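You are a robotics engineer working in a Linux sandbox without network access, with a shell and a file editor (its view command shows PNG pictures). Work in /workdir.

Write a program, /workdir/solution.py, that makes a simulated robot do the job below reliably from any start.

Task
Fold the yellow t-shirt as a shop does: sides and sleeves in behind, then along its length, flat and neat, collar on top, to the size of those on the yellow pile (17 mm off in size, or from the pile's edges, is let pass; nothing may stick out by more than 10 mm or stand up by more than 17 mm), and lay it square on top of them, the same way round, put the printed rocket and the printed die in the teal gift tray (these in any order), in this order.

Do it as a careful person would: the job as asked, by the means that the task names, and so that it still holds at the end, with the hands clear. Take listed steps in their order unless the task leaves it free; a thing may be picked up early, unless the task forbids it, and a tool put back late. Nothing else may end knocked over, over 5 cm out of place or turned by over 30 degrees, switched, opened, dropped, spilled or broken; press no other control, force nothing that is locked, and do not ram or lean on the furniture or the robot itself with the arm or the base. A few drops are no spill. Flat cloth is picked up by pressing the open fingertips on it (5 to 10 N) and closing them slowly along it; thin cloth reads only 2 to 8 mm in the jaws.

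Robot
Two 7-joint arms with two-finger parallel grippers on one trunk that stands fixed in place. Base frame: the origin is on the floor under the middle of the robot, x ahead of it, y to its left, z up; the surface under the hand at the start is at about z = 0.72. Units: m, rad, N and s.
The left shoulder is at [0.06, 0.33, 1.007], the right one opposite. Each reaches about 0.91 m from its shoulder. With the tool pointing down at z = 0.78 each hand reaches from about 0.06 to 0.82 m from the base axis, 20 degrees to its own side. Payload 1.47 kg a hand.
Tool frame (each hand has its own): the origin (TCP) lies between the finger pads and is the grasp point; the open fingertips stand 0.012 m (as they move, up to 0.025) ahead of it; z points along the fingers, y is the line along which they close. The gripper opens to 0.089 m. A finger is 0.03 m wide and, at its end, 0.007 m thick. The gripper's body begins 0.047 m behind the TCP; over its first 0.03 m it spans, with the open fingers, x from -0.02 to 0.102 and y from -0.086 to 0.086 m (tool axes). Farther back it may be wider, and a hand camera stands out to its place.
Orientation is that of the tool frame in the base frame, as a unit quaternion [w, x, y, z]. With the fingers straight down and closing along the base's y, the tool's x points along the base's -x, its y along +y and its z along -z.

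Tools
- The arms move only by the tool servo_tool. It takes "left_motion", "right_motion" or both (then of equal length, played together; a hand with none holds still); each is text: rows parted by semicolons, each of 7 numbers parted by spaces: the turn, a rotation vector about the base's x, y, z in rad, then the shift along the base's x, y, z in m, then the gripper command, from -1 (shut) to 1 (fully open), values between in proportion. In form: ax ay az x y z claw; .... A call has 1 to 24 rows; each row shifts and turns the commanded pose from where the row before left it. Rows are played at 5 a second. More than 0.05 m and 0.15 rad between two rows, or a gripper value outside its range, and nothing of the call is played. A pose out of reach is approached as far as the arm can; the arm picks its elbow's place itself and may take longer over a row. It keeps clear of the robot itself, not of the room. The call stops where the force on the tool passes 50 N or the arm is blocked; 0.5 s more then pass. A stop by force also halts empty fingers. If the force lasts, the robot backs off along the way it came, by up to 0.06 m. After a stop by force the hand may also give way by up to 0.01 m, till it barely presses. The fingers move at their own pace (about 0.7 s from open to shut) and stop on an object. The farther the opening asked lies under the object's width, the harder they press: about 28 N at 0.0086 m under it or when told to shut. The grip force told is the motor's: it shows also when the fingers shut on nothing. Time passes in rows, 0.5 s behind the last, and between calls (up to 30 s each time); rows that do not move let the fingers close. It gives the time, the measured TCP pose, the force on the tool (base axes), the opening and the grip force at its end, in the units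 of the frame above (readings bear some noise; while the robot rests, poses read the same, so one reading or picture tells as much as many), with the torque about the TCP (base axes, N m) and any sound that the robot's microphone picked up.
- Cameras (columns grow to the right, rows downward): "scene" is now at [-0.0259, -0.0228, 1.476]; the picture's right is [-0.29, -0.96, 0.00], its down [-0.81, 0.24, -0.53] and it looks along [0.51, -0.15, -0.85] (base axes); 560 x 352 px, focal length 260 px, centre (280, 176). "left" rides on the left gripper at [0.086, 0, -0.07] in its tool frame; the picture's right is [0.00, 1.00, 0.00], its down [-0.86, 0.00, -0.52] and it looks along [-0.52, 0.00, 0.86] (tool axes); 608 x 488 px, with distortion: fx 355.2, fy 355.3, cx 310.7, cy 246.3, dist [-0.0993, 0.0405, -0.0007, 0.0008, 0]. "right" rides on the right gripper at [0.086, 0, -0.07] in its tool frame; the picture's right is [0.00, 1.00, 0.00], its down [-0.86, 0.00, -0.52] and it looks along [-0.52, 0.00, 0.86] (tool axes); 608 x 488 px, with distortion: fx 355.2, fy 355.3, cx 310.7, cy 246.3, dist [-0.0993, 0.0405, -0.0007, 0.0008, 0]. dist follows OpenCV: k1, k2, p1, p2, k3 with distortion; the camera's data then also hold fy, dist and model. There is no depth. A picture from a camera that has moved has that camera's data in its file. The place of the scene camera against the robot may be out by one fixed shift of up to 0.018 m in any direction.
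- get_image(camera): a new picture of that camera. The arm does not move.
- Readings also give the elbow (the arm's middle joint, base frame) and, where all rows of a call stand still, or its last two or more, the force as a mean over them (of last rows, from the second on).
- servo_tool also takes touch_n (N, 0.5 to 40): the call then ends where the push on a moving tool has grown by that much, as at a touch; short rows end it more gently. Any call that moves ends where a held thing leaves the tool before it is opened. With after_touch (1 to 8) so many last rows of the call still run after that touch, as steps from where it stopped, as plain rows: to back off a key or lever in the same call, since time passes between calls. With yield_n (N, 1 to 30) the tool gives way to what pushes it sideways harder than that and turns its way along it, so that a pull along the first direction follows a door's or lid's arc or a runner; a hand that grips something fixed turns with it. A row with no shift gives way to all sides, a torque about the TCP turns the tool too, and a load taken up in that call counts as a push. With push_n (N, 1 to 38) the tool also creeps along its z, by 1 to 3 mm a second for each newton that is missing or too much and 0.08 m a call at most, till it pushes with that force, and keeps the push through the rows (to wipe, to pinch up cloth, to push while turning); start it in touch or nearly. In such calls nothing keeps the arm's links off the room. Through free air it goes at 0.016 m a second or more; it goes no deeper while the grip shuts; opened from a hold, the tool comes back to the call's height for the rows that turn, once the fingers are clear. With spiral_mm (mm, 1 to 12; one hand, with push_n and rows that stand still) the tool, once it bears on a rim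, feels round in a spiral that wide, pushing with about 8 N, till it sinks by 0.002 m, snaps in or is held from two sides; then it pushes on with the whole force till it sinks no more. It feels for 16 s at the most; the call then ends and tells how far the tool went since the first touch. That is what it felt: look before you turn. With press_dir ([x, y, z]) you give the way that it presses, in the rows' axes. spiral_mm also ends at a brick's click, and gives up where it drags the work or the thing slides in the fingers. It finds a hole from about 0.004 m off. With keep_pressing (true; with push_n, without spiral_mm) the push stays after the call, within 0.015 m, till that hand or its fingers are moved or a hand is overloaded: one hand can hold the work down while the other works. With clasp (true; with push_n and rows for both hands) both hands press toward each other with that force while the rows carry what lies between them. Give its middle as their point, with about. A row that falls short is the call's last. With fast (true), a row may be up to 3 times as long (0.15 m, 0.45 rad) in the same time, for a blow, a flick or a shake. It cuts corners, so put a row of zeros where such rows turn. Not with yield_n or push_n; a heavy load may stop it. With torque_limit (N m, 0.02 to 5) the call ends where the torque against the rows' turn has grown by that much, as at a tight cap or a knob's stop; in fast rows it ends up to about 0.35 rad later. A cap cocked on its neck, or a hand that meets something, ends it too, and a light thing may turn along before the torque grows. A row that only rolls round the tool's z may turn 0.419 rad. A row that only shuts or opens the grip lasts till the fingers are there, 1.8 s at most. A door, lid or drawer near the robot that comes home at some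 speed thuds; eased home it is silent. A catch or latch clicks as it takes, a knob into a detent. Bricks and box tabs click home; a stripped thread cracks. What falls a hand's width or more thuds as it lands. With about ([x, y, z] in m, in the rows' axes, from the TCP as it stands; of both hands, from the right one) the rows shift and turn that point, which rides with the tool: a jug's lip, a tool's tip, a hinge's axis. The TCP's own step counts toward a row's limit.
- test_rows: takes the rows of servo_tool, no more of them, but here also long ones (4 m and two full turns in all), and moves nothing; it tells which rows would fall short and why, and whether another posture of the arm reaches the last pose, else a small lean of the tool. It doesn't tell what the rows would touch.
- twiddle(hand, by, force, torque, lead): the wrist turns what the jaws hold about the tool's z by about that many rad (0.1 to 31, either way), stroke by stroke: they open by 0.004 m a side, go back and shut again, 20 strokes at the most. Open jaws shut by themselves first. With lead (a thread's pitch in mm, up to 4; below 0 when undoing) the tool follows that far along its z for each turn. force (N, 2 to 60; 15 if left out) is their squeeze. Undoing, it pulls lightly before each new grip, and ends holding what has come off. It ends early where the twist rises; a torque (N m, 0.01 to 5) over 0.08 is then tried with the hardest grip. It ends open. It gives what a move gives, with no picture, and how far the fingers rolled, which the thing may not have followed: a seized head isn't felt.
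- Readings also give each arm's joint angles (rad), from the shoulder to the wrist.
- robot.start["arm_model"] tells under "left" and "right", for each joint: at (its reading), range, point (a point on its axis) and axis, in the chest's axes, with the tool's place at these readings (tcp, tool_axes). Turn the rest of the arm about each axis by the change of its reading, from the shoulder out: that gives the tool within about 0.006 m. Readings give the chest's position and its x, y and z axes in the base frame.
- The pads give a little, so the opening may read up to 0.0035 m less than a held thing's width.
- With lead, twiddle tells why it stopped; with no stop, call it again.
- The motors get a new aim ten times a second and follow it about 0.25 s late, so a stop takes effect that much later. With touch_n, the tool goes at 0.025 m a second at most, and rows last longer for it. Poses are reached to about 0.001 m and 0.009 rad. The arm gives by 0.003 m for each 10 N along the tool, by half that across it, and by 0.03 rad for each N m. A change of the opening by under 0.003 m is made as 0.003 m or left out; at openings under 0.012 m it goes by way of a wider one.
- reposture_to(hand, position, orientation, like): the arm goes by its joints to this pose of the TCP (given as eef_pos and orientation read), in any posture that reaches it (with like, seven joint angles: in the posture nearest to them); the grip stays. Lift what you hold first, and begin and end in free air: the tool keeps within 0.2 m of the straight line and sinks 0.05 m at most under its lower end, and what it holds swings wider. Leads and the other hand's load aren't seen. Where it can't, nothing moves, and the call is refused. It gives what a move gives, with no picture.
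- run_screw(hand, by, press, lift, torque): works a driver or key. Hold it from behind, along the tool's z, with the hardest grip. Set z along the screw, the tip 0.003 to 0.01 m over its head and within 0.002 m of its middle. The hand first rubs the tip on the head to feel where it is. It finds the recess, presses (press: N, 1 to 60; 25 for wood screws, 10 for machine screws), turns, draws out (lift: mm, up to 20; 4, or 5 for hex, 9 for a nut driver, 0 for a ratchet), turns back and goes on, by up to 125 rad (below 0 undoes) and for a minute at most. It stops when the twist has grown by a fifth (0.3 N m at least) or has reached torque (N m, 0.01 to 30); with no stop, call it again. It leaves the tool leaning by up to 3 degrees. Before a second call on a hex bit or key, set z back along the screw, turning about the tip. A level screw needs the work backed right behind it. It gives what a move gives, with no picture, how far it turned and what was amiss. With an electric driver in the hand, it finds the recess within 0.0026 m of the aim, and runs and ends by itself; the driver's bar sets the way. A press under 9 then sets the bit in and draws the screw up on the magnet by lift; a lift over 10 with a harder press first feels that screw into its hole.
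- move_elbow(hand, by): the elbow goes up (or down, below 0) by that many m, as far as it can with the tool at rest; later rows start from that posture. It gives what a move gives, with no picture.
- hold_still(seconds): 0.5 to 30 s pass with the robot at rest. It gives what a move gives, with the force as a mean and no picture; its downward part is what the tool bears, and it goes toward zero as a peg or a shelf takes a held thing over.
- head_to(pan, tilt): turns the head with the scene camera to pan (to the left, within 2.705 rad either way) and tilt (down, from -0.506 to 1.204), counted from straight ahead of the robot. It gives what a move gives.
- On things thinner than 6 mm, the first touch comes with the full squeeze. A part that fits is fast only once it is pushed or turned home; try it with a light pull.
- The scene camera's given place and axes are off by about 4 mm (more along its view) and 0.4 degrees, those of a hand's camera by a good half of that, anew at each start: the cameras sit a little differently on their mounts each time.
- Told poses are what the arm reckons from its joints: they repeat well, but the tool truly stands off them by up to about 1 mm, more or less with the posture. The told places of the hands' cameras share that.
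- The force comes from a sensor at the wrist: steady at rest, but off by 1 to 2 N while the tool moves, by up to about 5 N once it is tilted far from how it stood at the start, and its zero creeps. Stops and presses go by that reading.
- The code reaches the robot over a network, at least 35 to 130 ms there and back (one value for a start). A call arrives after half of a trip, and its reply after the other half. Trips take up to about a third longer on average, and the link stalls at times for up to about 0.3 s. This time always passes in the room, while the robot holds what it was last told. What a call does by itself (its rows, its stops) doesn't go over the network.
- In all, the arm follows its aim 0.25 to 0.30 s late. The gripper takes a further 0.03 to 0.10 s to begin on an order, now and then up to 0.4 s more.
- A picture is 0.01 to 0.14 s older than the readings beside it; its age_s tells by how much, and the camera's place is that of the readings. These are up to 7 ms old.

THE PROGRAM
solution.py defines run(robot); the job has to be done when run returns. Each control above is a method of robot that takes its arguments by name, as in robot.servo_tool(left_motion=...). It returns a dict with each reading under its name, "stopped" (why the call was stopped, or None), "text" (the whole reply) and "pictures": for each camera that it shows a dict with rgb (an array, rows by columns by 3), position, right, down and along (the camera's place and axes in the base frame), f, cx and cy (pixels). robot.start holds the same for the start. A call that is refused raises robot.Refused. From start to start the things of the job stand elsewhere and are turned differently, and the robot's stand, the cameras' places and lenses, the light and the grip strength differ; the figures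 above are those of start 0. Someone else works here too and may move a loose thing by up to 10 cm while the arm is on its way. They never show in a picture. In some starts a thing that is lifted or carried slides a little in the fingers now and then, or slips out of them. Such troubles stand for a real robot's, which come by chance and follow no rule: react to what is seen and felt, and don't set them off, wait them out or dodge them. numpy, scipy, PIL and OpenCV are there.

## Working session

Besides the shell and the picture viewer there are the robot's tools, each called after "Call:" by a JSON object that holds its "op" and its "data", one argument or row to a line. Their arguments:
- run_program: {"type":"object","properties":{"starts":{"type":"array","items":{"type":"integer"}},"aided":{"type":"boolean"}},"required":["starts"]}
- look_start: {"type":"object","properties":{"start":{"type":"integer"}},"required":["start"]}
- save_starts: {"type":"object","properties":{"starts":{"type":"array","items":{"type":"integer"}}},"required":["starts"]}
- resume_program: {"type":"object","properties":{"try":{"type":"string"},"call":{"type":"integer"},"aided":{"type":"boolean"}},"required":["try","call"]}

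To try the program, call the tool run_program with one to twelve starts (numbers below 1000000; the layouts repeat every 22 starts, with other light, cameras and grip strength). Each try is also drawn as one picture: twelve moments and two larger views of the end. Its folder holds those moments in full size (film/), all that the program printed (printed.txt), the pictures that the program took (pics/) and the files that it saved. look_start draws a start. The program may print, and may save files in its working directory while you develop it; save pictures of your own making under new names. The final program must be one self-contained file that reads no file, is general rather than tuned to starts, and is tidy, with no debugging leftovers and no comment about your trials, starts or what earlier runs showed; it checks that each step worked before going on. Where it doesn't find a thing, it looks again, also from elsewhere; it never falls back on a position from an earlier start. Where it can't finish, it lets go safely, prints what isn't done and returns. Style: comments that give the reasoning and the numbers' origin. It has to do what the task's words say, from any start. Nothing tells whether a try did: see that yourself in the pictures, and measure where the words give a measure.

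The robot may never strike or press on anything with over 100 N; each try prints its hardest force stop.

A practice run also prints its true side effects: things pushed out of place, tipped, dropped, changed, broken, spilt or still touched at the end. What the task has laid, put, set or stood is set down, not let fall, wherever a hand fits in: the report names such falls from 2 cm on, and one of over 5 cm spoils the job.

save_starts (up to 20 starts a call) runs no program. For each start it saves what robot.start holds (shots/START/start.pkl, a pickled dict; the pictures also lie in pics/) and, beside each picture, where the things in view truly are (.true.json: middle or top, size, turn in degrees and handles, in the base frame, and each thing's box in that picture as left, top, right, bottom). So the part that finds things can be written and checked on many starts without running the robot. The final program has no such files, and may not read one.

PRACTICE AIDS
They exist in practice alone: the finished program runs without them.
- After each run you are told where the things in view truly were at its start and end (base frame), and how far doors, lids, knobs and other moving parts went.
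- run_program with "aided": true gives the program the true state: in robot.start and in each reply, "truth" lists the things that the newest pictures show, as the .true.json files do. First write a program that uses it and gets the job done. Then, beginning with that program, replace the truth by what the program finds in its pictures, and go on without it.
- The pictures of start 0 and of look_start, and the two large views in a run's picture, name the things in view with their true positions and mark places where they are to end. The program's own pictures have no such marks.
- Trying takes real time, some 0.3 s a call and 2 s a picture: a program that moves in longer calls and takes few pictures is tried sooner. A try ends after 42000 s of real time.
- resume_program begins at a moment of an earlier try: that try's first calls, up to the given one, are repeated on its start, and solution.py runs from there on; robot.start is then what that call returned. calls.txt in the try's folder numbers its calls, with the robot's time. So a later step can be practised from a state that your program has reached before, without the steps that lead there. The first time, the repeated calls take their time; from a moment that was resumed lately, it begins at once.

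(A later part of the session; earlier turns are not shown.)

```bash
cd /workdir && cat src/a_rig.py
```

```text
"""Fold the yellow t-shirt, lay it on the yellow pile, put the rocket and the die in the tray.

Limp cloth stays flat only while two hands keep an edge of it taut, so every fold is two-handed:
  1. The shirt lies face up. Both hands lift it by one side's fold line and lay it down on its
     face, across the robot's front: that turns it over and makes the first side fold at once.
  2. The other side and its sleeve are turned over the back.
  3. The inner end is turned over onto the outer end.
  4. Only one arm reaches the pile, so that arm draws it nearer. Both hands lay the shirt on it,
     and the pile is pushed back to where it stood.
  5. The rocket and the die are set in the tray.

All places are given as if the pile stood on the robot's right; Rig mirrors them when it doesn't.
The OUTER hand is the one on the pile's side. Heights count from the table top. Units: m, rad, N.
"""
import cv2
import numpy as np
from scipy.spatial.transform import Rotation

PI = np.pi
INNER, OUTER = 'inner', 'outer'
HANDS = (INNER, OUTER)

# From the robot's description.
TABLE_Z = 0.72
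OPEN = 0.089
SHOULDER = {INNER: np.array([0.06, 0.33]), OUTER: np.array([0.06, -0.33])}
SHOULDER_HEIGHT = 1.007 - TABLE_Z
TIP_NARROW, TIP_WIDE = 0.024, 0.012     # fingertips ahead of the TCP, jaws narrow and wide open
CAMERA_ON_TOOL = (0.086, 0.0, -0.07)
TOOL_DOWN = Rotation.from_quat([0, 1, 0, 0])
# From arm_model: the wrist lies 0.271 behind the fingertips and 0.076 aside, and upper arm and
# forearm add up to 0.648. The arm is kept a little short of stretched, and not tightly folded.
WRIST_BEHIND, WRIST_ASIDE = 0.271, 0.076
WRIST_FARTHEST, WRIST_NEAREST = 0.633, 0.21


class Trouble(Exception):
    """A step didn't work."""


class OutOfReach(Trouble):
    """An arm fell short of a pose."""


def vec(*values):
    return np.array(values, float)


def unit(angle):
    return vec(np.cos(angle), np.sin(angle))


def azimuth(v):
    return float(np.arctan2(v[1], v[0]))


def wrap(angle):
    return (angle + PI) % (2 * PI) - PI


def left_of(v):
    return vec(-v[1], v[0])


def norm(v):
    return float(np.linalg.norm(v))


# ------------------------------------------------------------------------------------ poses
# A pose is [x, y, height, yaw, lean x, lean y, gap] of the fingertips. At yaw 0 the hand's camera
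# is on the robot's side; the lean is the angle by which the fingers point off the vertical.

def pose(xy, height, yaw, lean=(0, 0), gap=0.0):
    return vec(xy[0], xy[1], height, yaw, lean[0], lean[1], gap)


def shifted(q, by=(0, 0), up=0.0, height=None, turn=0.0, lean=None, gap=None):
    return pose(q[:2] + by, q[2] + up if height is None else height, q[3] + turn,
                q[4:6] if lean is None else lean, q[6] if gap is None else gap)


def rotation_of(q):
    return Rotation.from_rotvec([q[5], -q[4], 0]) * Rotation.from_rotvec([0, 0, q[3]]) * TOOL_DOWN


def tcp_of(q):
    return vec(q[0], q[1], q[2] + TABLE_Z) - TIP_NARROW * rotation_of(q).apply([0, 0, 1])


def yaw_for(hand, xy, camera_azimuth):
    """The yaw that puts the camera that way, on the branch that the last joint can reach.

    That joint is at its stop when the camera is under the forearm. The forearm comes in a little
    from the outside (0.45 rad, by the start's joint angles), as the elbow stands out.
    """
    middle = azimuth(xy - SHOULDER[hand]) + (PI - 0.45) * (1 if hand == INNER else -1)
    return middle + wrap(camera_azimuth - PI - middle)


def wrist_distance(hand, q):
    tool = rotation_of(q).apply([0, 0, 1])
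    arm = vec(*(q[:2] - SHOULDER[hand]), q[2] - SHOULDER_HEIGHT) - WRIST_BEHIND * tool
    aside = vec(arm[0], arm[1], 0)
    aside -= tool * (aside @ tool)
    return norm(arm - WRIST_ASIDE * aside / norm(aside))


def within_reach(hand, q, way=None):
    """The pose, leaning just enough (along `way`, else from the shoulder) for the arm to get there."""
    outward = unit(azimuth(q[:2] - SHOULDER[hand]))
    way = outward if way is None else way * np.sign(way @ outward)
    for _ in range(42):
        distance = wrist_distance(hand, q)
        if WRIST_NEAREST <= distance <= WRIST_FARTHEST:
            break
        q = shifted(q, lean=q[4:6] + way * (0.02 if distance > WRIST_FARTHEST else -0.02))
    return q


def camera_pose(hand, xy, height, heading=0.0, tilt=0.35):
    """The pose that holds the camera over xy. Tilted 0.35, the part of its picture that is clear
    of the fingers lies evenly about the vertical."""
    q = pose(xy, 0, yaw_for(hand, xy, heading), tilt * unit(heading), OPEN)
    q[:3] = vec(xy[0], xy[1], height) - rotation_of(q).apply(CAMERA_ON_TOOL - vec(0, 0, TIP_NARROW))
    return q


class Rig:
    """The robot, seen in the mirrored frame and moved by poses."""

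    def __init__(self, robot):
        self.robot, self.reading = robot, robot.start
        self.aim = {}
        self.set_mirror(1)

    def set_mirror(self, mirror):
        self.mirror = vec(1, mirror, 1)
        self.side = dict(zip(HANDS, ('left', 'right')[::mirror]))
        for hand in HANDS:
            self.aim[hand] = self.measured(hand, min(OPEN, self.read(hand, 'opening')))

    def read(self, hand, name):
        return self.reading[f'{self.side[hand]}_{name}']

    def measured(self, hand, gap=0.0):
        w, *axis = self.read(hand, 'orientation')
        rotation = Rotation.from_quat([*(vec(*axis) * self.mirror * self.mirror[1]), w])
        tool = rotation.apply([0, 0, 1])
        tips = vec(*self.read(hand, 'eef_pos')) * self.mirror + TIP_NARROW * tool
        lean = unit(azimuth(tool)) * np.arctan2(norm(tool[:2]), -tool[2])
        yaw = (Rotation.from_rotvec([-lean[1], lean[0], 0]) * rotation * TOOL_DOWN.inv()).as_rotvec()[2]
        # The last joint tells how many whole turns belong to the yaw.
        rolled = (self.read(hand, 'joint angles')[6] + PI) * (1 if hand == INNER else -1)
        about = azimuth(tips[:2] - SHOULDER[hand]) + rolled
        return pose(tips, tips[2] - TABLE_Z, about + wrap(yaw - about), lean, gap)

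    def aim_at_measured(self, *hands):
        for hand in hands:
            self.aim[hand] = self.measured(hand, self.aim[hand][6])
            # A pressing hand is held above its aim: by arm and pads, 0.5 mm for each newton.
            self.aim[hand][2] -= 0.0005 * max(0.0, self.read(hand, 'contact_force')[2])

    def holds(self, hand, least=0.001):
        """Empty jaws shut to nothing; the thinnest pinch of cloth reads 2 mm."""
        return self.read(hand, 'opening') > least

    def _rows(self, paths):
        rows = {}
        for hand, path in paths.items():
            lines = []
            for a, b in zip([self.aim[hand]] + path, path):
                turn = (rotation_of(b) * rotation_of(a).inv()).as_rotvec() * self.mirror * self.mirror[1]
                shift = (tcp_of(b) - tcp_of(a)) * self.mirror
                lines.append(' '.join(f'{v:.5f}' for v in (*turn, *shift, 2 * b[6] / OPEN - 1)))
            rows[f'{self.side[hand]}_motion'] = '; '.join(lines)
        return rows

    def _fill_in(self, paths, step, rows):
        """Cuts the way to each next pose into rows short enough for servo_tool (0.05 m, 0.15 rad)."""
        filled = {hand: [] for hand in paths}
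        at = {hand: self.aim[hand] for hand in paths}
        for poses in zip(*paths.values()):
            count = rows
            for hand, q in zip(paths, poses):
                count = max(count, norm(tcp_of(q) - tcp_of(at[hand])) / step, norm((q - at[hand])[3:6]) / 0.13)
            count = int(np.ceil(count - 1e-6))
            for hand, q in zip(paths, poses):
                filled[hand] += [at[hand] + (q - at[hand]) * i / count for i in range(1, count + 1)]
                at[hand] = q
        return filled

    def reaches(self, paths):
        """Whether the arms get through these poses, clear of each other."""
        try:
            return 'fall short' not in self.robot.test_rows(**self._rows(paths))['text']
        except self.robot.Refused:
            return False

    def move(self, paths, step=0.045, rows=1, **options):
        """Takes each hand through its pose or list of poses. With touch_n, tells whether it touched."""
        paths = {hand: path if isinstance(path, list) else [path] for hand, path in paths.items()}
        left, setbacks = self._fill_in(paths, step, rows), 0
        while any(left.values()):
            part = {hand: path[:24] for hand, path in left.items()}
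            self.reading = self.robot.servo_tool(**self._rows(part), **options)
            self.aim.update({hand: path[-1] for hand, path in part.items()})
            stopped = self.reading['stopped'] or ''
            size = 2 if 'push_n' in options else 3      # a pushing hand finds its own height
            off = max(norm((self.measured(hand) - self.aim[hand])[:size]) for hand in part)
            if stopped or off > 0.008 or 'push_n' in options:
                self.aim_at_measured(*part)
            if 'as much as was asked' in stopped:
                return True
            if stopped and 'left the tool' not in stopped:
                raise Trouble(stopped)
            if not stopped and (off <= 0.008 or ('push_n' in options and off <= 0.02)):
                left = {hand: path[24:] for hand, path in left.items()}
                if 'push_n' in options:
                    left = {hand: [shifted(q, height=self.aim[hand][2]) for q in path]
                            for hand, path in left.items()}
                continue
            # The call ended early: go on from the row after the one where the hands are.
            setbacks += 1
            if setbacks > 4:
                raise OutOfReach('an arm cannot get where it is needed')
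            gaps = sum(np.linalg.norm((np.array(path) - self.aim[hand])[:, :6] * [1, 1, 1, .2, .2, .2], axis=1)
                       for hand, path in part.items())
            onward = int(np.argmin(gaps)) + setbacks
            left = self._fill_in({hand: path[min(onward, len(path) - 1):] for hand, path in left.items()}, step, 1)
        return False

    def picture(self, hand):
        shot = dict(self.robot.get_image(camera=self.side[hand])['pictures'][self.side[hand]])
        for name in ('position', 'right', 'down', 'along'):
            shot[name] = vec(*shot[name]) * self.mirror
        return shot

    def rise(self, *hands, to=0.13):
        low = {hand: within_reach(hand, shifted(self.aim[hand], height=to))
               for hand in hands if self.aim[hand][2] < to - 0.01}
        if low:
            self.move(low)

    def untwist(self, hand):
        """Left to itself, the shoulder winds its first and third joints against each other till one
        is at its stop. Where it has begun to, the elbow is put back in line with the hand."""
        joints, q = vec(*self.read(hand, 'joint angles')), self.measured(hand)
        sign = -1 if hand == INNER else 1
        ahead = azimuth(q[:2] - SHOULDER[hand])
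        twist = joints[0] - sign * ahead
        if abs(twist) > 1.0:
            like = [sign * ahead, joints[1] * np.cos(twist), 0, joints[3], 0, joints[5], sign * (ahead - q[3]) - PI]
            self.rise(hand, to=0.2)
            try:
                self.reading = self.robot.reposture_to(
                    hand=self.side[hand], position=list(self.read(hand, 'eef_pos')),
                    orientation=list(self.read(hand, 'orientation')), like=[float(angle) for angle in like])
            except self.robot.Refused:
                pass
            self.aim_at_measured(hand)

    def travel(self, goals, tries=2):
        """Goes to the goals over everything on the table; the tallest thing there is 0.08 high."""
        self.rise(*goals)
        paths = {}
        for hand, goal in goals.items():
            goal = shifted(goal, height=max(goal[2], 0.13))
            paths[hand] = [within_reach(hand, self.aim[hand] + (goal - self.aim[hand]) * part)
                           for part in (0.5, 1.0)]
        try:
            self.move(paths)
        except OutOfReach:
            if tries == 1:
                raise
            for hand in goals:
                self.untwist(hand)
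            self.travel(goals, tries - 1)
        self.aim_at_measured(*goals)

    def parked(self, hand):
        xy = SHOULDER[hand] + vec(0.40, 0.0)
        return pose(xy, 0.22, yaw_for(hand, xy, 0.0), gap=self.aim[hand][6])

    def look(self, xy, height, hand=OUTER, heading=0.0, tilt=0.35):
        """A picture from above xy, with the other hand out of the way."""
        other = INNER if hand == OUTER else OUTER
        self.travel({hand: camera_pose(hand, xy, height, heading, tilt), other: self.parked(other)})
        shot = self.picture(hand)
        self.untwist(other)
        self.untwist(hand)
        return shot
```

```bash
cd /workdir && cat src/b_vision.py
```

```text
# ----------------------------------------------------------------------------------- seeing

def camera_matrix(shot):
    return np.array([[shot['f'], 0, shot['cx']], [0, shot.get('fy', shot['f']), shot['cy']], [0, 0, 1]], float)


def to_table(shot, pixels, height):
    """Where the rays of these pixels meet the level plane at that height."""
    rays = cv2.undistortPoints(np.asarray(pixels, float).reshape(-1, 1, 2), camera_matrix(shot),
                               vec(*shot['dist']))[:, 0]
    rays = rays[:, :1] * shot['right'] + rays[:, 1:] * shot['down'] + shot['along']
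    drop = TABLE_Z + height - shot['position'][2]
    return shot['position'][:2] + rays[:, :2] * drop / np.minimum(rays[:, 2:], -1e-3)


def to_pixels(shot, xy, height):
    """The pixels of points at that height; those far outside the lens's field land at -1."""
    offset = np.concatenate([xy, np.full_like(xy[..., :1], TABLE_Z + height)], -1) - shot['position']
    depth = np.maximum(offset @ shot['along'], 1e-3)
    x, y = offset @ shot['right'] / depth, offset @ shot['down'] / depth
    k1, k2, p1, p2, k3 = shot['dist']
    r2 = np.minimum(x * x + y * y, 2.0)
    radial = 1 + k1 * r2 + k2 * r2 ** 2 + k3 * r2 ** 3
    x, y = (x * radial + 2 * p1 * x * y + p2 * (r2 + 2 * x * x),
            y * radial + p1 * (r2 + 2 * y * y) + 2 * p2 * x * y)
    matrix = camera_matrix(shot)
    pixels = np.stack([matrix[0, 0] * x + matrix[0, 2], matrix[1, 1] * y + matrix[1, 2]], -1)
    return np.where(r2[..., None] < 2.0, pixels, -1).astype(np.float32)


def colours(shot):
    """Masks by colour. The grey table gives the white balance; ratios make them blind to shade."""
    if 'colours' not in shot:
        rgb = cv2.GaussianBlur(shot['rgb'].astype(np.float32), (0, 0), 0.8) + 3
        greyish = (rgb.min(2) > 0.65 * rgb.max(2)) & (rgb.min(2) > 45)
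        if greyish.mean() > 0.03:
            grey = np.median(rgb[greyish], axis=0)
            rgb *= grey.mean() / grey
        r, g, b = np.moveaxis(rgb, 2, 0)
        # The shirts have blue/green near 0.27 and wood near 0.5. Halfway to grey, 0.6, is where
        # a blurred edge truly lies, so the wider test counts next to the narrow one.
        warm = (g > 0.6 * r) & (g < 1.05 * r) & (r > 35)
        sure = cv2.morphologyEx((warm & (b < 0.42 * g)).astype(np.uint8), cv2.MORPH_OPEN, np.ones((3, 3)))
        masks = {'yellow': warm & (b < 0.6 * g) & (cv2.dilate(sure, np.ones((7, 7))) > 0),
                 'print': (b > 0.95 * r) & (b > 1.08 * g),
                 'rocket': (r > 1.9 * g) & (r > 1.9 * b) & (r > 25),
                 'die': (b > 1.6 * r) & (b > 1.35 * g) & (b > 25),
                 'tray': (g > 1.6 * r) & (b > 1.35 * r) & (b < 1.2 * g) & (g > 20),
                 'grey': rgb.min(2) > 0.75 * rgb.max(2)}
        shot['colours'] = {name: mask.astype(np.uint8) for name, mask in masks.items()}
    return shot['colours']


def contours_of(mask, least=20):
    found = cv2.findContours(mask, cv2.RETR_EXTERNAL, cv2.CHAIN_APPROX_NONE)[0]
    return [contour[:, 0] for contour in found if len(contour) >= least]


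def clear_of_fingers(shot):
    """The part of a hand camera's picture in which the wide open fingers never stand."""
    rows, columns = shot['rgb'].shape[:2]
    finger = vec((.20, .59), (.32, .59), (.35, .74), (.27, 1), (0, 1), (0, .87), (.11, .79))
    fingers = [(corners * (columns, rows)).astype(np.int32) for corners in (finger, (1.02, 0) + finger * (-1, 1))]
    return cv2.fillPoly(np.ones((rows, columns), np.uint8), fingers, 0)


def area_of(outline):
    return cv2.contourArea(outline.astype(np.float32))


def depth_inside(outline, xy):
    """How far the point lies inside the outline; below 0 outside."""
    return cv2.pointPolygonTest(outline.astype(np.float32), (float(xy[0]), float(xy[1])), True)


def yellow_outline(shot, near, height):
    """The outline, on the table, of the yellow thing at that place."""
    outlines = [to_table(shot, contour, height) for contour in contours_of(colours(shot)['yellow'], 150)]
    best = max(outlines, key=lambda outline: depth_inside(outline, near), default=None)
    if best is None or depth_inside(best, near) < -0.08:
        raise Trouble('no yellow cloth is seen where it should lie')
    return best


def yellow_map(shots, height, cell=0.002):
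    """The outlines of all that is yellow within the arms' reach, put together from several pictures."""
    corner = vec(0.12, -0.9)
    grid = np.stack(np.meshgrid(np.arange(corner[0], 1.02, cell), np.arange(corner[1], 0.9, cell)), -1)
    votes = np.zeros(grid.shape[:2], np.float32)
    for shot in shots:
        pixels = to_pixels(shot, grid, height)
        seen = cv2.remap(clear_of_fingers(shot), pixels, None, cv2.INTER_NEAREST)
        yellow = cv2.remap(colours(shot)['yellow'].astype(np.float32), pixels, None, cv2.INTER_LINEAR)
        # The steeper a view, the less the height of a thing shifts its outline.
        slant = np.linalg.norm(grid - shot['position'][:2], axis=-1)
        votes += seen * (yellow - 0.5) * np.exp(-(slant / 0.2) ** 2)
    mask = cv2.morphologyEx((votes > 0).astype(np.uint8), cv2.MORPH_OPEN, np.ones((3, 3)))
    return [corner + contour * cell for contour in contours_of(mask, 100)]


def near_edge(shots, limit):
    """The x of the table's near edge: the farthest step in brightness, short of `limit`, that runs
    all across. The table's own shading changes by under 3 % in 8 mm; its edge by 25 % or more."""
    x, y = np.arange(0.14, limit, 0.002), np.arange(-0.35, 0.351, 0.01)
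    edges = []
    for slant in (-0.03, 0, 0.03):
        grid = np.stack(np.broadcast_arrays(x[None] + slant * y[:, None], y[:, None]), -1)
        lanes = []
        for shot in shots:
            pixels = to_pixels(shot, grid, 0)
            seen = cv2.remap(clear_of_fingers(shot), pixels, None, cv2.INTER_NEAREST) > 0
            light = np.log(cv2.remap(shot['rgb'].astype(np.float32), pixels, None, cv2.INTER_LINEAR) + 8)
            lanes.append(np.where(seen[:, 4:] & seen[:, :-4], abs(light[:, 4:] - light[:, :-4]).mean(2), np.nan))
        lanes = np.ma.masked_invalid(np.concatenate(lanes))
        edges += list(x[2:-2][(lanes.count(0) > 25) & (np.ma.median(lanes, 0).filled(0) > 0.15)])
    return float(max(edges, default=limit))


def span(outline, way, at, half=0.005):
    """How far the outline goes back and forth along `way`, in the lane `at` to the left of it."""
    lane = outline[abs(outline @ left_of(way) - at) <= half] @ way
    if len(lane) < 2:
        raise Trouble('the cloth has not the shape that it should have')
    return float(lane.min()), float(lane.max())


def box_of(outline, way):
    """The least rectangle round the outline: middle, the axis nearest `way`, length, width."""
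    angle = np.radians(cv2.minAreaRect((outline * 1000).astype(np.float32))[2])
    axis = max((unit(angle + i * PI / 2) for i in range(4)), key=lambda axis: axis @ way)
    s, t = outline @ axis, outline @ left_of(axis)
    middle = axis * (s.min() + s.max()) / 2 + left_of(axis) * (t.min() + t.max()) / 2
    return middle, axis, float(np.ptp(s)), float(np.ptp(t))


def shift_onto(points, outline, guess):
    """The shift that lays the points on the outline, and how far off they stay on average."""
    for _ in range(30):
        gaps = outline[None] - (points + guess)[:, None]
        nearest = gaps[np.arange(len(points)), np.linalg.norm(gaps, axis=2).argmin(1)]
        guess = guess + 1.5 * nearest.mean(0)
    return guess, float(np.linalg.norm(nearest, axis=1).mean())


def rectangle(middle, axis, length, width):
    corners = [middle + axis * length * i / 2 + left_of(axis) * width * j / 2
               for i, j in ((1, 1), (-1, 1), (-1, -1), (1, -1), (1, 1))]
    return np.concatenate([np.linspace(a, b, 20, endpoint=False) for a, b in zip(corners, corners[1:])])


class FlatShirt:
    """The spread shirt. `axis` is its middle line, away from the robot, at `middle` to the left."""

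    def __init__(self, outline):
        def lopsidedness(angle):
            axis = unit(angle)
            s, t = outline @ axis, outline @ left_of(axis)
            mirrored = np.stack([s, 2 * centre @ left_of(axis) - t], 1)[::4]
            gaps = np.linalg.norm(mirrored[:, None] - np.stack([s, t], 1)[None], axis=2)
            return float(gaps.min(1).mean())

        moments = cv2.moments((outline * 1000).astype(np.float32))
        centre = vec(moments['m10'], moments['m01']) / moments['m00'] / 1000
        angle = min(np.radians(np.arange(-45, 46, 3)), key=lopsidedness)
        angle = min(angle + np.radians(np.arange(-2, 2.1, 0.25)), key=lopsidedness)
        self.outline, self.centre, self.lopsided = outline, centre, lopsidedness(angle)
        self.axis = unit(angle)
        self.inward = left_of(self.axis)
        self.middle = centre @ self.inward
        # The sleeves, where the shirt is widest, are nearer to the collar than to the hem.
        sleeve = outline[np.argmax(abs(outline @ self.inward - self.middle))]
        self.collar_far = bool((sleeve - centre) @ self.axis > 0)


class Pile:
    """A folded shirt or a pile of them from above; `collar` points from its fold to its collar."""

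    def __init__(self, middle, collar, length=0.0, width=0.0, mark=None):
        self.middle, self.collar, self.length, self.width, self.mark = middle, collar, length, width, mark


def print_of(shot, outline, height):
    """The middle of the print on a folded shirt."""
    inside = np.zeros_like(colours(shot)['print'])
    cv2.fillPoly(inside, [np.round(to_pixels(shot, outline, height)).astype(np.int32)], 1)
    rows, columns = np.nonzero(cv2.erode(inside, np.ones((9, 9))) & colours(shot)['print'])
    if len(rows) < 100:
        raise Trouble('no print is seen on top of the pile')
    return to_table(shot, np.stack([columns, rows], 1), height + 0.005).mean(0)


# Height, and least and greatest area as seen from above, with room for slanting views.
THINGS = {'rocket': (0.062, 0.0003, 0.004), 'die': (0.028, 0.0004, 0.003), 'tray': (0.03, 0.008, 0.035)}


def sightings(shot, name):
    """The outlines of what has that thing's colour and size and stands on the grey table."""
    height, least, greatest = THINGS[name]
    masks = colours(shot)
    mask = cv2.morphologyEx(masks[name], cv2.MORPH_CLOSE, np.ones((3, 3)))
    clear = cv2.erode(clear_of_fingers(shot), np.ones((5, 5)), borderValue=0)
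    found = []
    for contour in contours_of(mask):
        outline = to_table(shot, contour, height / 2)
        filled = cv2.fillPoly(np.zeros_like(mask), [cv2.convexHull(contour)], 1)
        ring = cv2.dilate(filled, np.ones((15, 15))) - cv2.dilate(filled, np.ones((7, 7)))
        x, y = outline.mean(0)
        if (least < area_of(cv2.convexHull(outline.astype(np.float32))) < greatest and 0.15 < x < 1.0
                and abs(y) < 0.7 and clear[contour[:, 1], contour[:, 0]].mean() > 0.8
                and max(masks['grey'][ring > 0].mean(), masks['tray'][ring > 0].mean()) > 0.45):
            found.append(outline)
    return found


def best_sighting(shots, name):
    """The thing as seen from most nearly above it, or None."""
    seen = [(norm(outline.mean(0) - shot['position'][:2]), outline)
            for shot in shots for outline in sightings(shot, name)]
    return min(seen, key=lambda pair: pair[0])[1] if seen else None
```

```bash
cd /workdir && sed -n 1,400p src/c_steps.py
```

```text
# -------------------------------------------------------------------------------- the table

WIDTH = 0.177               # between the side folds; their curl adds 8 mm, and the pile is 0.189 by 0.229
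PILE_TOP = 0.042
LAYER = 0.0009              # what one layer of the shirt adds to the jaws' opening
ROOM = {'pile': 0.025, 'die': 0.035, 'tray': 0.035, 'rocket': 0.06}     # kept free round the cloth
P = dict(line_i=0.098, line_o=0.105, d2=0.022, t2=0.1, rel2=0.3, d3=0.028, d3n=0.035, t3=0.2, t3b=0.2, drag3=0.14, h3=0.17, rel3=0.3, short3=0.028, short3n=0.022,
         d4=0.036, t4=0.25, t4b=0.25, rel4=0.3, short4=0.04, land4=0.004, in3=0.018, in4=0.017, splay4=0.15, slips=(60, 68, 76, 84), H3=0.19)


class Layout:
    """Where everything lies, from four pictures by the hands' cameras."""

    def __init__(self, rig):
        for height, aside in ((0.52, 0.33), (0.56, 0.24), (0.48, 0.42)):
            shots = []
            for x, tilt in ((0.48, 0.2), (0.66, 0.5)):
                rig.travel({hand: camera_pose(hand, vec(x, aside * np.sign(SHOULDER[hand][1])), height, 0, tilt)
                            for hand in HANDS})
                shots += [rig.picture(hand) for hand in HANDS]
            if self.take_from(shots) and self.pile.mean(0)[1] > 0:
                rig.set_mirror(-int(rig.mirror[1]))
                for shot in shots:
                    shot.update({name: shot[name] * (1, -1, 1) for name in ('position', 'right', 'down', 'along')})
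            if self.take_from(shots):
                return
        raise Trouble('the spread shirt and the pile were not both found')

    def take_from(self, shots):
        outlines = sorted(yellow_map(shots, 0.004), key=area_of, reverse=True)
        # Spread out, the shirt covers four times what a folded one does.
        if len(outlines) < 2 or not 0.015 < area_of(outlines[1]) < 0.5 * area_of(outlines[0]):
            return False
        self.shirt = FlatShirt(outlines[0])
        near = outlines[1].mean(0)
        self.pile = max(yellow_map(shots, PILE_TOP / 2), key=lambda outline: depth_inside(outline, near))
        self.things = {name: best_sighting(shots, name) for name in THINGS}
        self.edge = near_edge(shots, self.shirt.outline[:, 0].min())
        return True

    def obstacles(self):
        return {name: outline for name, outline in {**self.things, 'pile': self.pile}.items() if outline is not None}


def strain(hand, xy, height=0.0):
    """By how much the place lies outside what the hand reaches with its fingers straight down."""
    distance = wrist_distance(hand, pose(xy, height, 0))
    return max(0.0, distance - WRIST_FARTHEST, WRIST_NEAREST + 0.02 - distance)


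def plan_place(shape, obstacles, edge, collar_inner):
    """Where to lay the turned shirt: the middle of its fold line, and that line's way outward.

    `shape` is its outline, along and across that line. It must keep clear of the other things,
    and lie so that the inner hand reaches the grips that follow.
    """
    cell, corner = 0.002, vec(-0.5, -0.3)
    free = cv2.fillPoly(np.ones((500, 500), np.uint8), [((shape - corner) / cell).astype(np.int32)], 0)
    clearance = cell * (cv2.distanceTransform(free, cv2.DIST_L2, 5) - cv2.distanceTransform(1 - free, cv2.DIST_L2, 5))
    inner_end = shape[:, 0].min()
    second_grip = shape[np.argmax(shape[:, 1])] if collar_inner else shape[np.argmax(shape @ (-1, 1))]

    def crowding(middle, along):
        total = 0.0
        for name, outline in obstacles.items():
            local = (outline[::3] - middle) @ np.stack([along, left_of(along)], 1)
            column, row = np.clip((local - corner) / cell, 0, 499).astype(int).T
            total += max(0.0, ROOM[name] - clearance[row, column].min())
        return total

    def cost(place):
        middle, along = place

        def at(s, t):
            return middle + along * s + left_of(along) * t
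        overhang = max(0.0, edge + 0.035 - at(inner_end, 0)[0], edge + 0.035 - at(-inner_end, 0)[0])
        return (20 * (crowding(middle, along) + overhang) + strain(INNER, at(*second_grip)) + strain(INNER, at(0, WIDTH - 0.02))
                + strain(OUTER, at(-inner_end, -0.04)) + strain(OUTER, at(0, 0.02))
                + 0.4 * abs(at(inner_end, WIDTH / 2)[1] - 0.04) + 0.06 * abs(along[0]) + 0.1 * abs(middle[0] - 0.35))

    best = min(((vec(x, y), unit(np.radians(angle))) for x in np.arange(0.33, 0.42, 0.015)
                for y in np.arange(-0.34, -0.1, 0.008) for angle in range(-100, -74, 5)), key=cost)
    return *best, crowding(*best)


# ------------------------------------------------------------------------------- pinching cloth

class Grip:
    """A pinch: one fingertip stays on the cloth at `anchor`, the other gathers `width` of cloth
    toward it, going the way `toward`. A tilt keeps the gathering finger down on the table."""

    def __init__(self, hand, anchor, toward, width, camera, tilt=(0, 0), layers=2, lean=(0, 0)):
        self.anchor, self.toward, self.width, self.tilt, self.layers = anchor, toward, width, tilt, layers
        q = self.closed_by(0)
        q[3:6] += yaw_for(hand, q[:2], camera), *lean
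        # Leaning along the fingertips' edge keeps both of them on the cloth. It starts 3 mm clear.
        self.pose = within_reach(hand, q, left_of(toward))
        self.pose[2] += 0.003 + 0.015 * abs(self.pose[4:6] @ left_of(toward))

    def closed_by(self, part):
        """Resting on whichever finger meets something first; a finger's end is 7 mm thick."""
        tilt = self.tilt[0] + (self.tilt[1] - self.tilt[0]) * min(1.0, 1.4 * part)
        width = self.width * (1 - part)
        gap = width / np.cos(tilt)
        height = max(self.layers * LAYER - gap / 2 * np.sin(tilt), (gap / 2 + 0.007) * np.sin(tilt))
        return pose(self.anchor - self.toward * width / 2, height, 0, self.toward * tilt, gap)

    def closing(self, q):
        """The rows that shut the hand from q. The last two give the fingers time to come home."""
        return [shifted(q + self.closed_by(part) - self.closed_by(0), gap=self.closed_by(part)[6] * (part < 0.9))
                for part in (0.18, 0.36, 0.54, 0.72, 0.9, 0.93, 0.96)]


def edge_grip(hand, edge, inward, depth, camera, **more):
    """A grip on an edge: the gathering finger starts on the table, 12 mm off it, and takes all layers."""
    return Grip(hand, edge + inward * depth, inward, depth + 0.012, camera, **more)


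def hover(rig, grips):
    """Brings the hands over their grips; each comes in from its own side."""
    beside = {hand: shifted(grip.pose, (0, 0.1 * np.sign(SHOULDER[hand][1])), height=0.14)
              for hand, grip in grips.items()}
    rig.travel(beside)
    rig.move({hand: [within_reach(hand, shifted(grip.pose, height=0.11)), shifted(grip.pose, up=0.05)]
              for hand, grip in grips.items()})
    rig.aim_at_measured(*grips)


def pinch(rig, grips, least=0.001):
    """Presses with 7 N and closes slowly, then lifts a little. Raises Trouble unless every hand holds."""
    rig.move({hand: grip.pose for hand, grip in grips.items()}, step=0.03)
    # The hands go no deeper while they shut, so the press has to be there first.
    for _ in range(5):
        rig.move({hand: shifted(rig.aim[hand], up=-0.0005) for hand in grips}, rows=3, push_n=7)
        if all(rig.read(hand, 'contact_force')[2] > 4 for hand in grips):
            break
    rig.move({hand: grip.closing(rig.aim[hand]) for hand, grip in grips.items()}, push_n=7)
    rig.move({hand: shifted(rig.aim[hand], up=0.025) for hand in grips}, step=0.015)
    if not all(rig.holds(hand, least) for hand in grips):
        rig.move({hand: shifted(rig.aim[hand], up=-0.017) for hand in grips}, step=0.015)
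        let_go(rig, {hand: -grip.toward for hand, grip in grips.items()})
        raise Missed('a pinch took no cloth')


class Missed(Trouble):
    """The cloth wasn't taken and lies as it did: the step can be tried again."""


def let_go(rig, ways):
    """Opens 25 mm and draws off low, so that the finger behind strokes the pinched edge down."""
    rig.move({hand: [shifted(rig.aim[hand], up=0.001 * i, gap=0.025 * i / 3) for i in (1, 2, 3)]
              + [within_reach(hand, shifted(rig.aim[hand], way * 0.035, up=0.02, gap=0.025))]
              for hand, way in ways.items()}, step=0.022)
    rig.rise(*ways)


def carry(rig, paths, aside=None, **options):
    """Moves the hands with their cloth. Given `aside`, the inner hand gains reach by leaning that way only."""
    rig.move({hand: [within_reach(hand, q, aside if hand == INNER else None) for q in path]
              for hand, path in paths.items()}, **options)
    if not all(rig.holds(hand) for hand in paths):
        raise Trouble('the cloth slipped from the fingers')


class Pair:
    """Both hands as one: they keep their distance, and their yaw against the line between them."""

    def __init__(self, rig):
        inner, outer = rig.aim[INNER], rig.aim[OUTER]
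        self.middle, self.half = (inner[:2] + outer[:2]) / 2, norm(outer[:2] - inner[:2]) / 2
        self.angle = azimuth(outer[:2] - inner[:2])
        self.yaws = {INNER: inner[3], OUTER: outer[3]}

    def paths(self, *stations):
        """Each station: middle, height, angle of the line from the inner hand to the outer, lean, splay."""
        return {hand: [pose(middle + sign * self.half * unit(angle), height, self.yaws[hand] + wrap(angle - self.angle),
                            lean - sign * splay * unit(angle)) for middle, height, angle, lean, splay in stations]
                for hand, sign in ((INNER, -1), (OUTER, 1))}


NO_LEAN = vec(0, 0)
SPLAY = 0.1                 # hands only a folded shirt's width apart lean out, or the wrists would meet


# ---------------------------------------------------------------------------------- the folds

def take_fold_line(rig, shirt, points):
    """Pinches the spread shirt at both points. If the far one is out of reach, or the arms would
    meet there, the inner hand first draws the shirt nearer by its own."""
    def grip(hand, point):
        return Grip(hand, point - 0.02 * shirt.inward, -shirt.inward, 0.04, azimuth(shirt.axis))

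    def seen_at(hand, point, guess):
        patch = shirt.outline[np.linalg.norm(shirt.outline - point, axis=1) < 0.11]
        rig.travel({hand: camera_pose(hand, point + guess - vec(0.02, 0), 0.34, 0, 0.5)})
        outline = yellow_outline(rig.picture(hand), shirt.centre + guess, 0.004)
        shift, misfit = shift_onto(patch, outline, guess)
        if misfit > 0.012:
            raise Trouble('the shirt does not lie flat where it is to be pinched')
        return point + shift

    near = {INNER: grip(INNER, points[INNER])}
    rig.travel({OUTER: shifted(rig.parked(OUTER), (0, -0.1))})
    hover(rig, near)
    pinch(rig, near)
    draw = vec(0, 0)
    while strain(OUTER, points[OUTER] + draw) > 0.01 and (points[INNER] + draw)[0] > 0.30:
        draw -= 0.005 * shirt.axis
    # The wrist leans to its own side, out from under the other forearm.
    lean = vec(0, -np.clip((-0.04 - points[INNER][1]) * 4, 0, 0.6))
    carry(rig, {INNER: [shifted(rig.aim[INNER], draw, height=0.02, lean=lean)]}, step=0.025)
    far = {OUTER: grip(OUTER, seen_at(OUTER, points[OUTER], draw))}
    hover(rig, far)
    pinch(rig, far)


def turn_over(rig, layout):
    """Lays the shirt on its face with the first side folded onto its back; gives its middle and
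    its way outward."""
    shirt = layout.shirt
    lines = {INNER: shirt.middle + P['line_i'], OUTER: shirt.middle + P['line_o']}
    line = (lines[INNER] + lines[OUTER]) / 2
    near, far = span(shirt.outline, shirt.axis, line)
    points = {INNER: shirt.axis * (near + 0.02) + shirt.inward * lines[INNER],
              OUTER: shirt.axis * (far - 0.02) + shirt.inward * lines[OUTER]}
    across = line - shirt.outline @ shirt.inward
    hang = across.max()
    # On the folded side the hands need 0.07 to draw off.
    shape = np.stack([shirt.outline @ shirt.axis - (near + far) / 2, np.where(across > 0, across, -0.07)], 1)
    middle, along, crowding = plan_place(shape, layout.obstacles(), layout.edge, not shirt.collar_far)
    say('PLAN', middle, np.degrees(azimuth(along)), 'crowding', crowding, 'hang', hang)
    away, angle = left_of(along), azimuth(along)

    take_fold_line(rig, shirt, points)
    pair = Pair(rig)
    end = middle - 0.018 * away      # the fold comes to lie that far behind the fingertips
    top = end + away * (hang + 0.036)
    carry(rig, pair.paths((pair.middle, 0.05, pair.angle, NO_LEAN, 0),
                          (pair.middle + 0.25 * (top - pair.middle) + (0, -0.03), hang, -0.6, vec(0.25, -0.1), 0),
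                          (top, hang - 0.014, angle, 0.7 * away, 0)))
    # Coming down at 45 degrees lays the cloth out behind the hands, neither dragged nor heaped.
    carry(rig, pair.paths((end + 0.03 * away, 0.03, angle, NO_LEAN, 0), (end + 0.015 * away, 0.02, angle, NO_LEAN, 0),
                          (end, 0.013, angle, NO_LEAN, 0)))
    let_go(rig, {hand: -away for hand in HANDS})
    return middle, along


def fit_side(outline, along, first, last, side):
    """The near (0) or far (1) side of the cloth between two places along it: a point and its way."""
    away = left_of(along)
    s = np.linspace(first, last, 12)
    t = [span(outline, away, -at)[side] for at in s]
    slope, start = np.polyfit(s, t, 1)
    return along * s.mean() + away * (start + slope * s.mean()), unit(azimuth(along) + np.arctan(slope))


def arc(q, end, height, rise, lean):
    """Half a turn of a flap: from q up by `rise` and over to `end`."""
    path = []
    for angle in np.linspace(0, PI, 9)[1:]:
        part = (1 - np.cos(angle)) / 2
        path.append(shifted(q, (end - q[:2]) * part, up=(height - q[2]) * part + rise * abs(np.sin(angle)) ** 0.8,
                            lean=q[4:6] + (lean - q[4:6]) * part))
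    return path


def fold_second_side(rig, middle, along, collar_inner):
    """Turns the far side and its sleeve over the back, by the hem's corner and the sleeve's tip."""
    centre = middle + left_of(along) * 0.16
    outline = yellow_outline(rig.look(centre + vec(-0.01, 0), 0.5, heading=azimuth(left_of(along))), centre, 0.007)
    s = outline @ along
    fold, along = fit_side(outline, along, s.min() + 0.06, s.max() - 0.06, 0)
    away = left_of(along)
    to_hem = along if collar_inner else -along
    hem = span(outline, to_hem, (fold + away * 0.21) @ left_of(to_hem), 0.01)[1]
    corner = to_hem * (hem - 0.017) + away * span(outline, away, to_hem * (hem - 0.017) @ left_of(away))[1]
    tip = outline[np.argmax(outline @ away)] + 0.006 * to_hem
    say('OP2', 'fold', fold, np.degrees(azimuth(along)), 'corner', corner, (corner - fold) @ away, 'tip', tip, (tip - fold) @ away)
    if not (0.22 < (corner - fold) @ away < 0.28 and 0.30 < (tip - fold) @ away < 0.38):
        raise Trouble('the turned shirt does not lie flat')
    hem_hand, sleeve_hand = (OUTER, INNER) if collar_inner else (INNER, OUTER)
    # The cameras face each other: that way the last joints stay in the middle of their range.
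    camera = {INNER: azimuth(along), OUTER: azimuth(-along)}
    grips = {hem_hand: edge_grip(hem_hand, corner, -away, P['d2'], camera[hem_hand], tilt=(P['t2'], P['t2'])),
             sleeve_hand: edge_grip(sleeve_hand, tip - 0.002 * away, -away, P['d2'] + 0.002, camera[sleeve_hand], tilt=(P['t2'], P['t2']))}
    hover(rig, grips)
    pinch(rig, grips)
    paths = {}
    for hand, slack in ((hem_hand, 0.006), (sleeve_hand, 0.018)):
        q = rig.aim[hand]
        flap = (q[:2] - fold) @ away - WIDTH - 0.003
        paths[hand] = arc(q, q[:2] - away * (2 * flap - slack), 0.016 if hand == hem_hand else 0.022,
                          0.55 * flap - 0.012, away * P['rel2'])
    carry(rig, paths)
    let_go(rig, {hand: -away for hand in HANDS})
    return fold + away * WIDTH / 2, along


def fold_in_length(rig, middle, along, collar_inner):
    """Turns the inner end over onto the outer one; gives the middle of the result and its way outward."""
    outline = yellow_outline(rig.look(middle + vec(0.01, 0), 0.42, heading=azimuth(left_of(along))), middle, 0.008)
    s = outline @ along
    (near, near_way), (far, far_way) = (fit_side(outline, along, s.min() + 0.05, s.max() - 0.05, side) for side in (0, 1))
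    middle, along = (near + far) / 2, unit(azimuth(near_way + far_way))
    away = left_of(along)
    width = (far - near) @ away
    say('OP3', 'middle', middle, np.degrees(azimuth(along)), 'width', width, 'taper', np.degrees(azimuth(far_way) - azimuth(near_way)), 'len', np.ptp(s))
    sides = span(outline, away, -(s.min() + 0.045))
    lanes = {INNER: sides[1] - P['in3'], OUTER: sides[0] + P['in3']}
    edges = {hand: along * span(outline, along, lane)[0] + away * lane for hand, lane in lanes.items()}
    camera = {INNER: azimuth(away), OUTER: azimuth(-away)}
    # At the shoulders the turned-in flaps end 15 mm short of the edge, so the pinch goes deeper there.
    depth, short = (P['d3n'], P['short3n']) if collar_inner else (P['d3'], P['short3'])
    grips = {hand: edge_grip(hand, edges[hand], along, depth, camera[hand], tilt=(P['t3'], P['t3b']), layers=4,
                             lean=away * SPLAY * (-1 if hand == INNER else 1)) for hand in HANDS}
    hover(rig, grips)
    pinch(rig, grips)
    pair = Pair(rig)
    start, angle = pair.middle, pair.angle

    def station(ahead, height, lean=0.0, splay=SPLAY, base=start):
        return base + along * ahead, height, angle, along * lean, splay

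    # Drawing the shirt inward first brings its outer end within the inner hand's reach.
    carry(rig, pair.paths(station(-0.01, 0.07), station(-0.06, 0.135), station(-P['drag3'], P['h3'], 0, 0.15)), step=0.035)
    goal = start + along * (0.17 if collar_inner else 0.196)
    H = P['H3']
    carry(rig, pair.paths(station(-0.26, H + 0.01, base=goal), station(-0.19, H - 0.012, base=goal),
                          station(-0.11, H - 0.09, base=goal)), step=0.04)
    outline = yellow_outline(rig.picture(INNER), goal - along * 0.04, 0.008)
    other = yellow_outline(rig.picture(OUTER), goal - along * 0.04, 0.008)
    ends = [span(o, along, start @ away + t)[1] for o, t in ((outline, 0.072), (other, -0.072))]
    sides = (span(other, away, -(np.mean(ends) - 0.04))[0], span(outline, away, -(np.mean(ends) - 0.04))[1])
    say('OP3 outer end', ends, 'nominal', goal @ along, 'sides', sides, 'hands', start @ away)
    goal = along * (np.mean(ends) - short) + away * np.mean(sides)
    carry(rig, pair.paths(station(-0.03, 0.05, -P['rel3'] / 2, base=goal), station(0, 0.026, -P['rel3'], base=goal)), step=0.03)
    let_go(rig, {hand: along for hand in HANDS})
    return goal - along * 0.1, along


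# ----------------------------------------------------------------------------------- the pile

def see_pile(rig, near, collar=None, height=PILE_TOP - 0.008):
    """The pile from straight above, where its sides add nothing to its outline."""
    for _ in range(3):
        shot = rig.look(near, 0.38, heading=azimuth(near - SHOULDER[OUTER]), tilt=0.45)
        outline = yellow_outline(shot, near, height)
        middle = box_of(outline, unit(0))[0]
        if norm(middle - near) < 0.03:
            break
        near = middle
    # The neck leaves the collar's end bare, so the print lies toward the fold.
    mark = print_of(shot, outline, height)
    pile = Pile(*box_of(outline, middle - mark if collar is None else collar), mark)
    say('PILE', pile.middle, np.degrees(azimuth(pile.collar)), pile.length, pile.width, 'print', (mark - pile.middle) @ pile.collar, (mark - pile.middle) @ left_of(pile.collar))
    return pile


def see_package(rig, middle, way):
    """The folded shirt on the table: its outline, and its box, whose axis lies nearest to `way`."""
    outline = yellow_outline(rig.look(middle + vec(0.01, 0), 0.36, heading=azimuth(middle - SHOULDER[OUTER]), tilt=0.4), middle, 0.009)
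    box = box_of(outline, way)
    say('PACKAGE', box[0], np.degrees(azimuth(box[1])), box[2:], 'fill', area_of(outline) / box[2] / box[3])
    return outline, box


def gap_to_box(points, middle, axis, length, width):
    """How far the nearest of the points is outside the rectangle; below 0 inside."""
    gaps = abs((points - middle) @ np.stack([axis, left_of(axis)], 1)) - (length / 2, width / 2)
    return float((np.linalg.norm(np.maximum(gaps, 0), axis=1) + np.minimum(gaps.max(1), 0)).min())


def misfit(hand, q):
    """By how much the pose is too far for the arm, and by how much too near."""
    distance = wrist_distance(hand, q)
    return max(0.0, distance - WRIST_FARTHEST), max(0.0, WRIST_NEAREST + 0.015 - distance)


def laying(pile, length):
    """The hands' way over the pile, from where the fold comes down to where the collar is let go."""
    angle = azimuth(left_of(pile.collar) * -np.sign(pile.collar[0]))
    hang = length - P['d4'] - 0.004
    end = pile.middle + pile.collar * (length / 2 - P['short4'])
    top = pile.middle - pile.collar * (length / 2 - P['land4'])
    return [(xy, PILE_TOP + height, angle, -pile.collar * lean, P['splay4']) for xy, height, lean in (
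        (top, hang + 0.03, 0), (top, hang - 0.006, 0), (top + pile.collar * 0.07, hang - 0.065, 0),
        (end - pile.collar * 0.04, 0.055, P['rel4'] / 2), (end, 0.02, P['rel4']))]


def stations_for(pile, length, edge):
    """Places for the pile where both hands can lay the shirt on it, each with its cost, the best first."""
    facing = np.sign(pile.collar[0])
    found = []
    for angle in np.radians(np.arange(-10, 26, 7)):
        for x in np.arange(max(0.40, edge + 0.135), 0.55, 0.02):
            for y in np.arange(-0.48, -0.27, 0.015):
                place = Pile(vec(x, y), unit(angle) * facing)
                cost = 0.04 * abs(wrap(azimuth(place.collar) - azimuth(pile.collar))) + 0.03 * norm(place.middle - pile.middle)
                way = laying(place, length)
```

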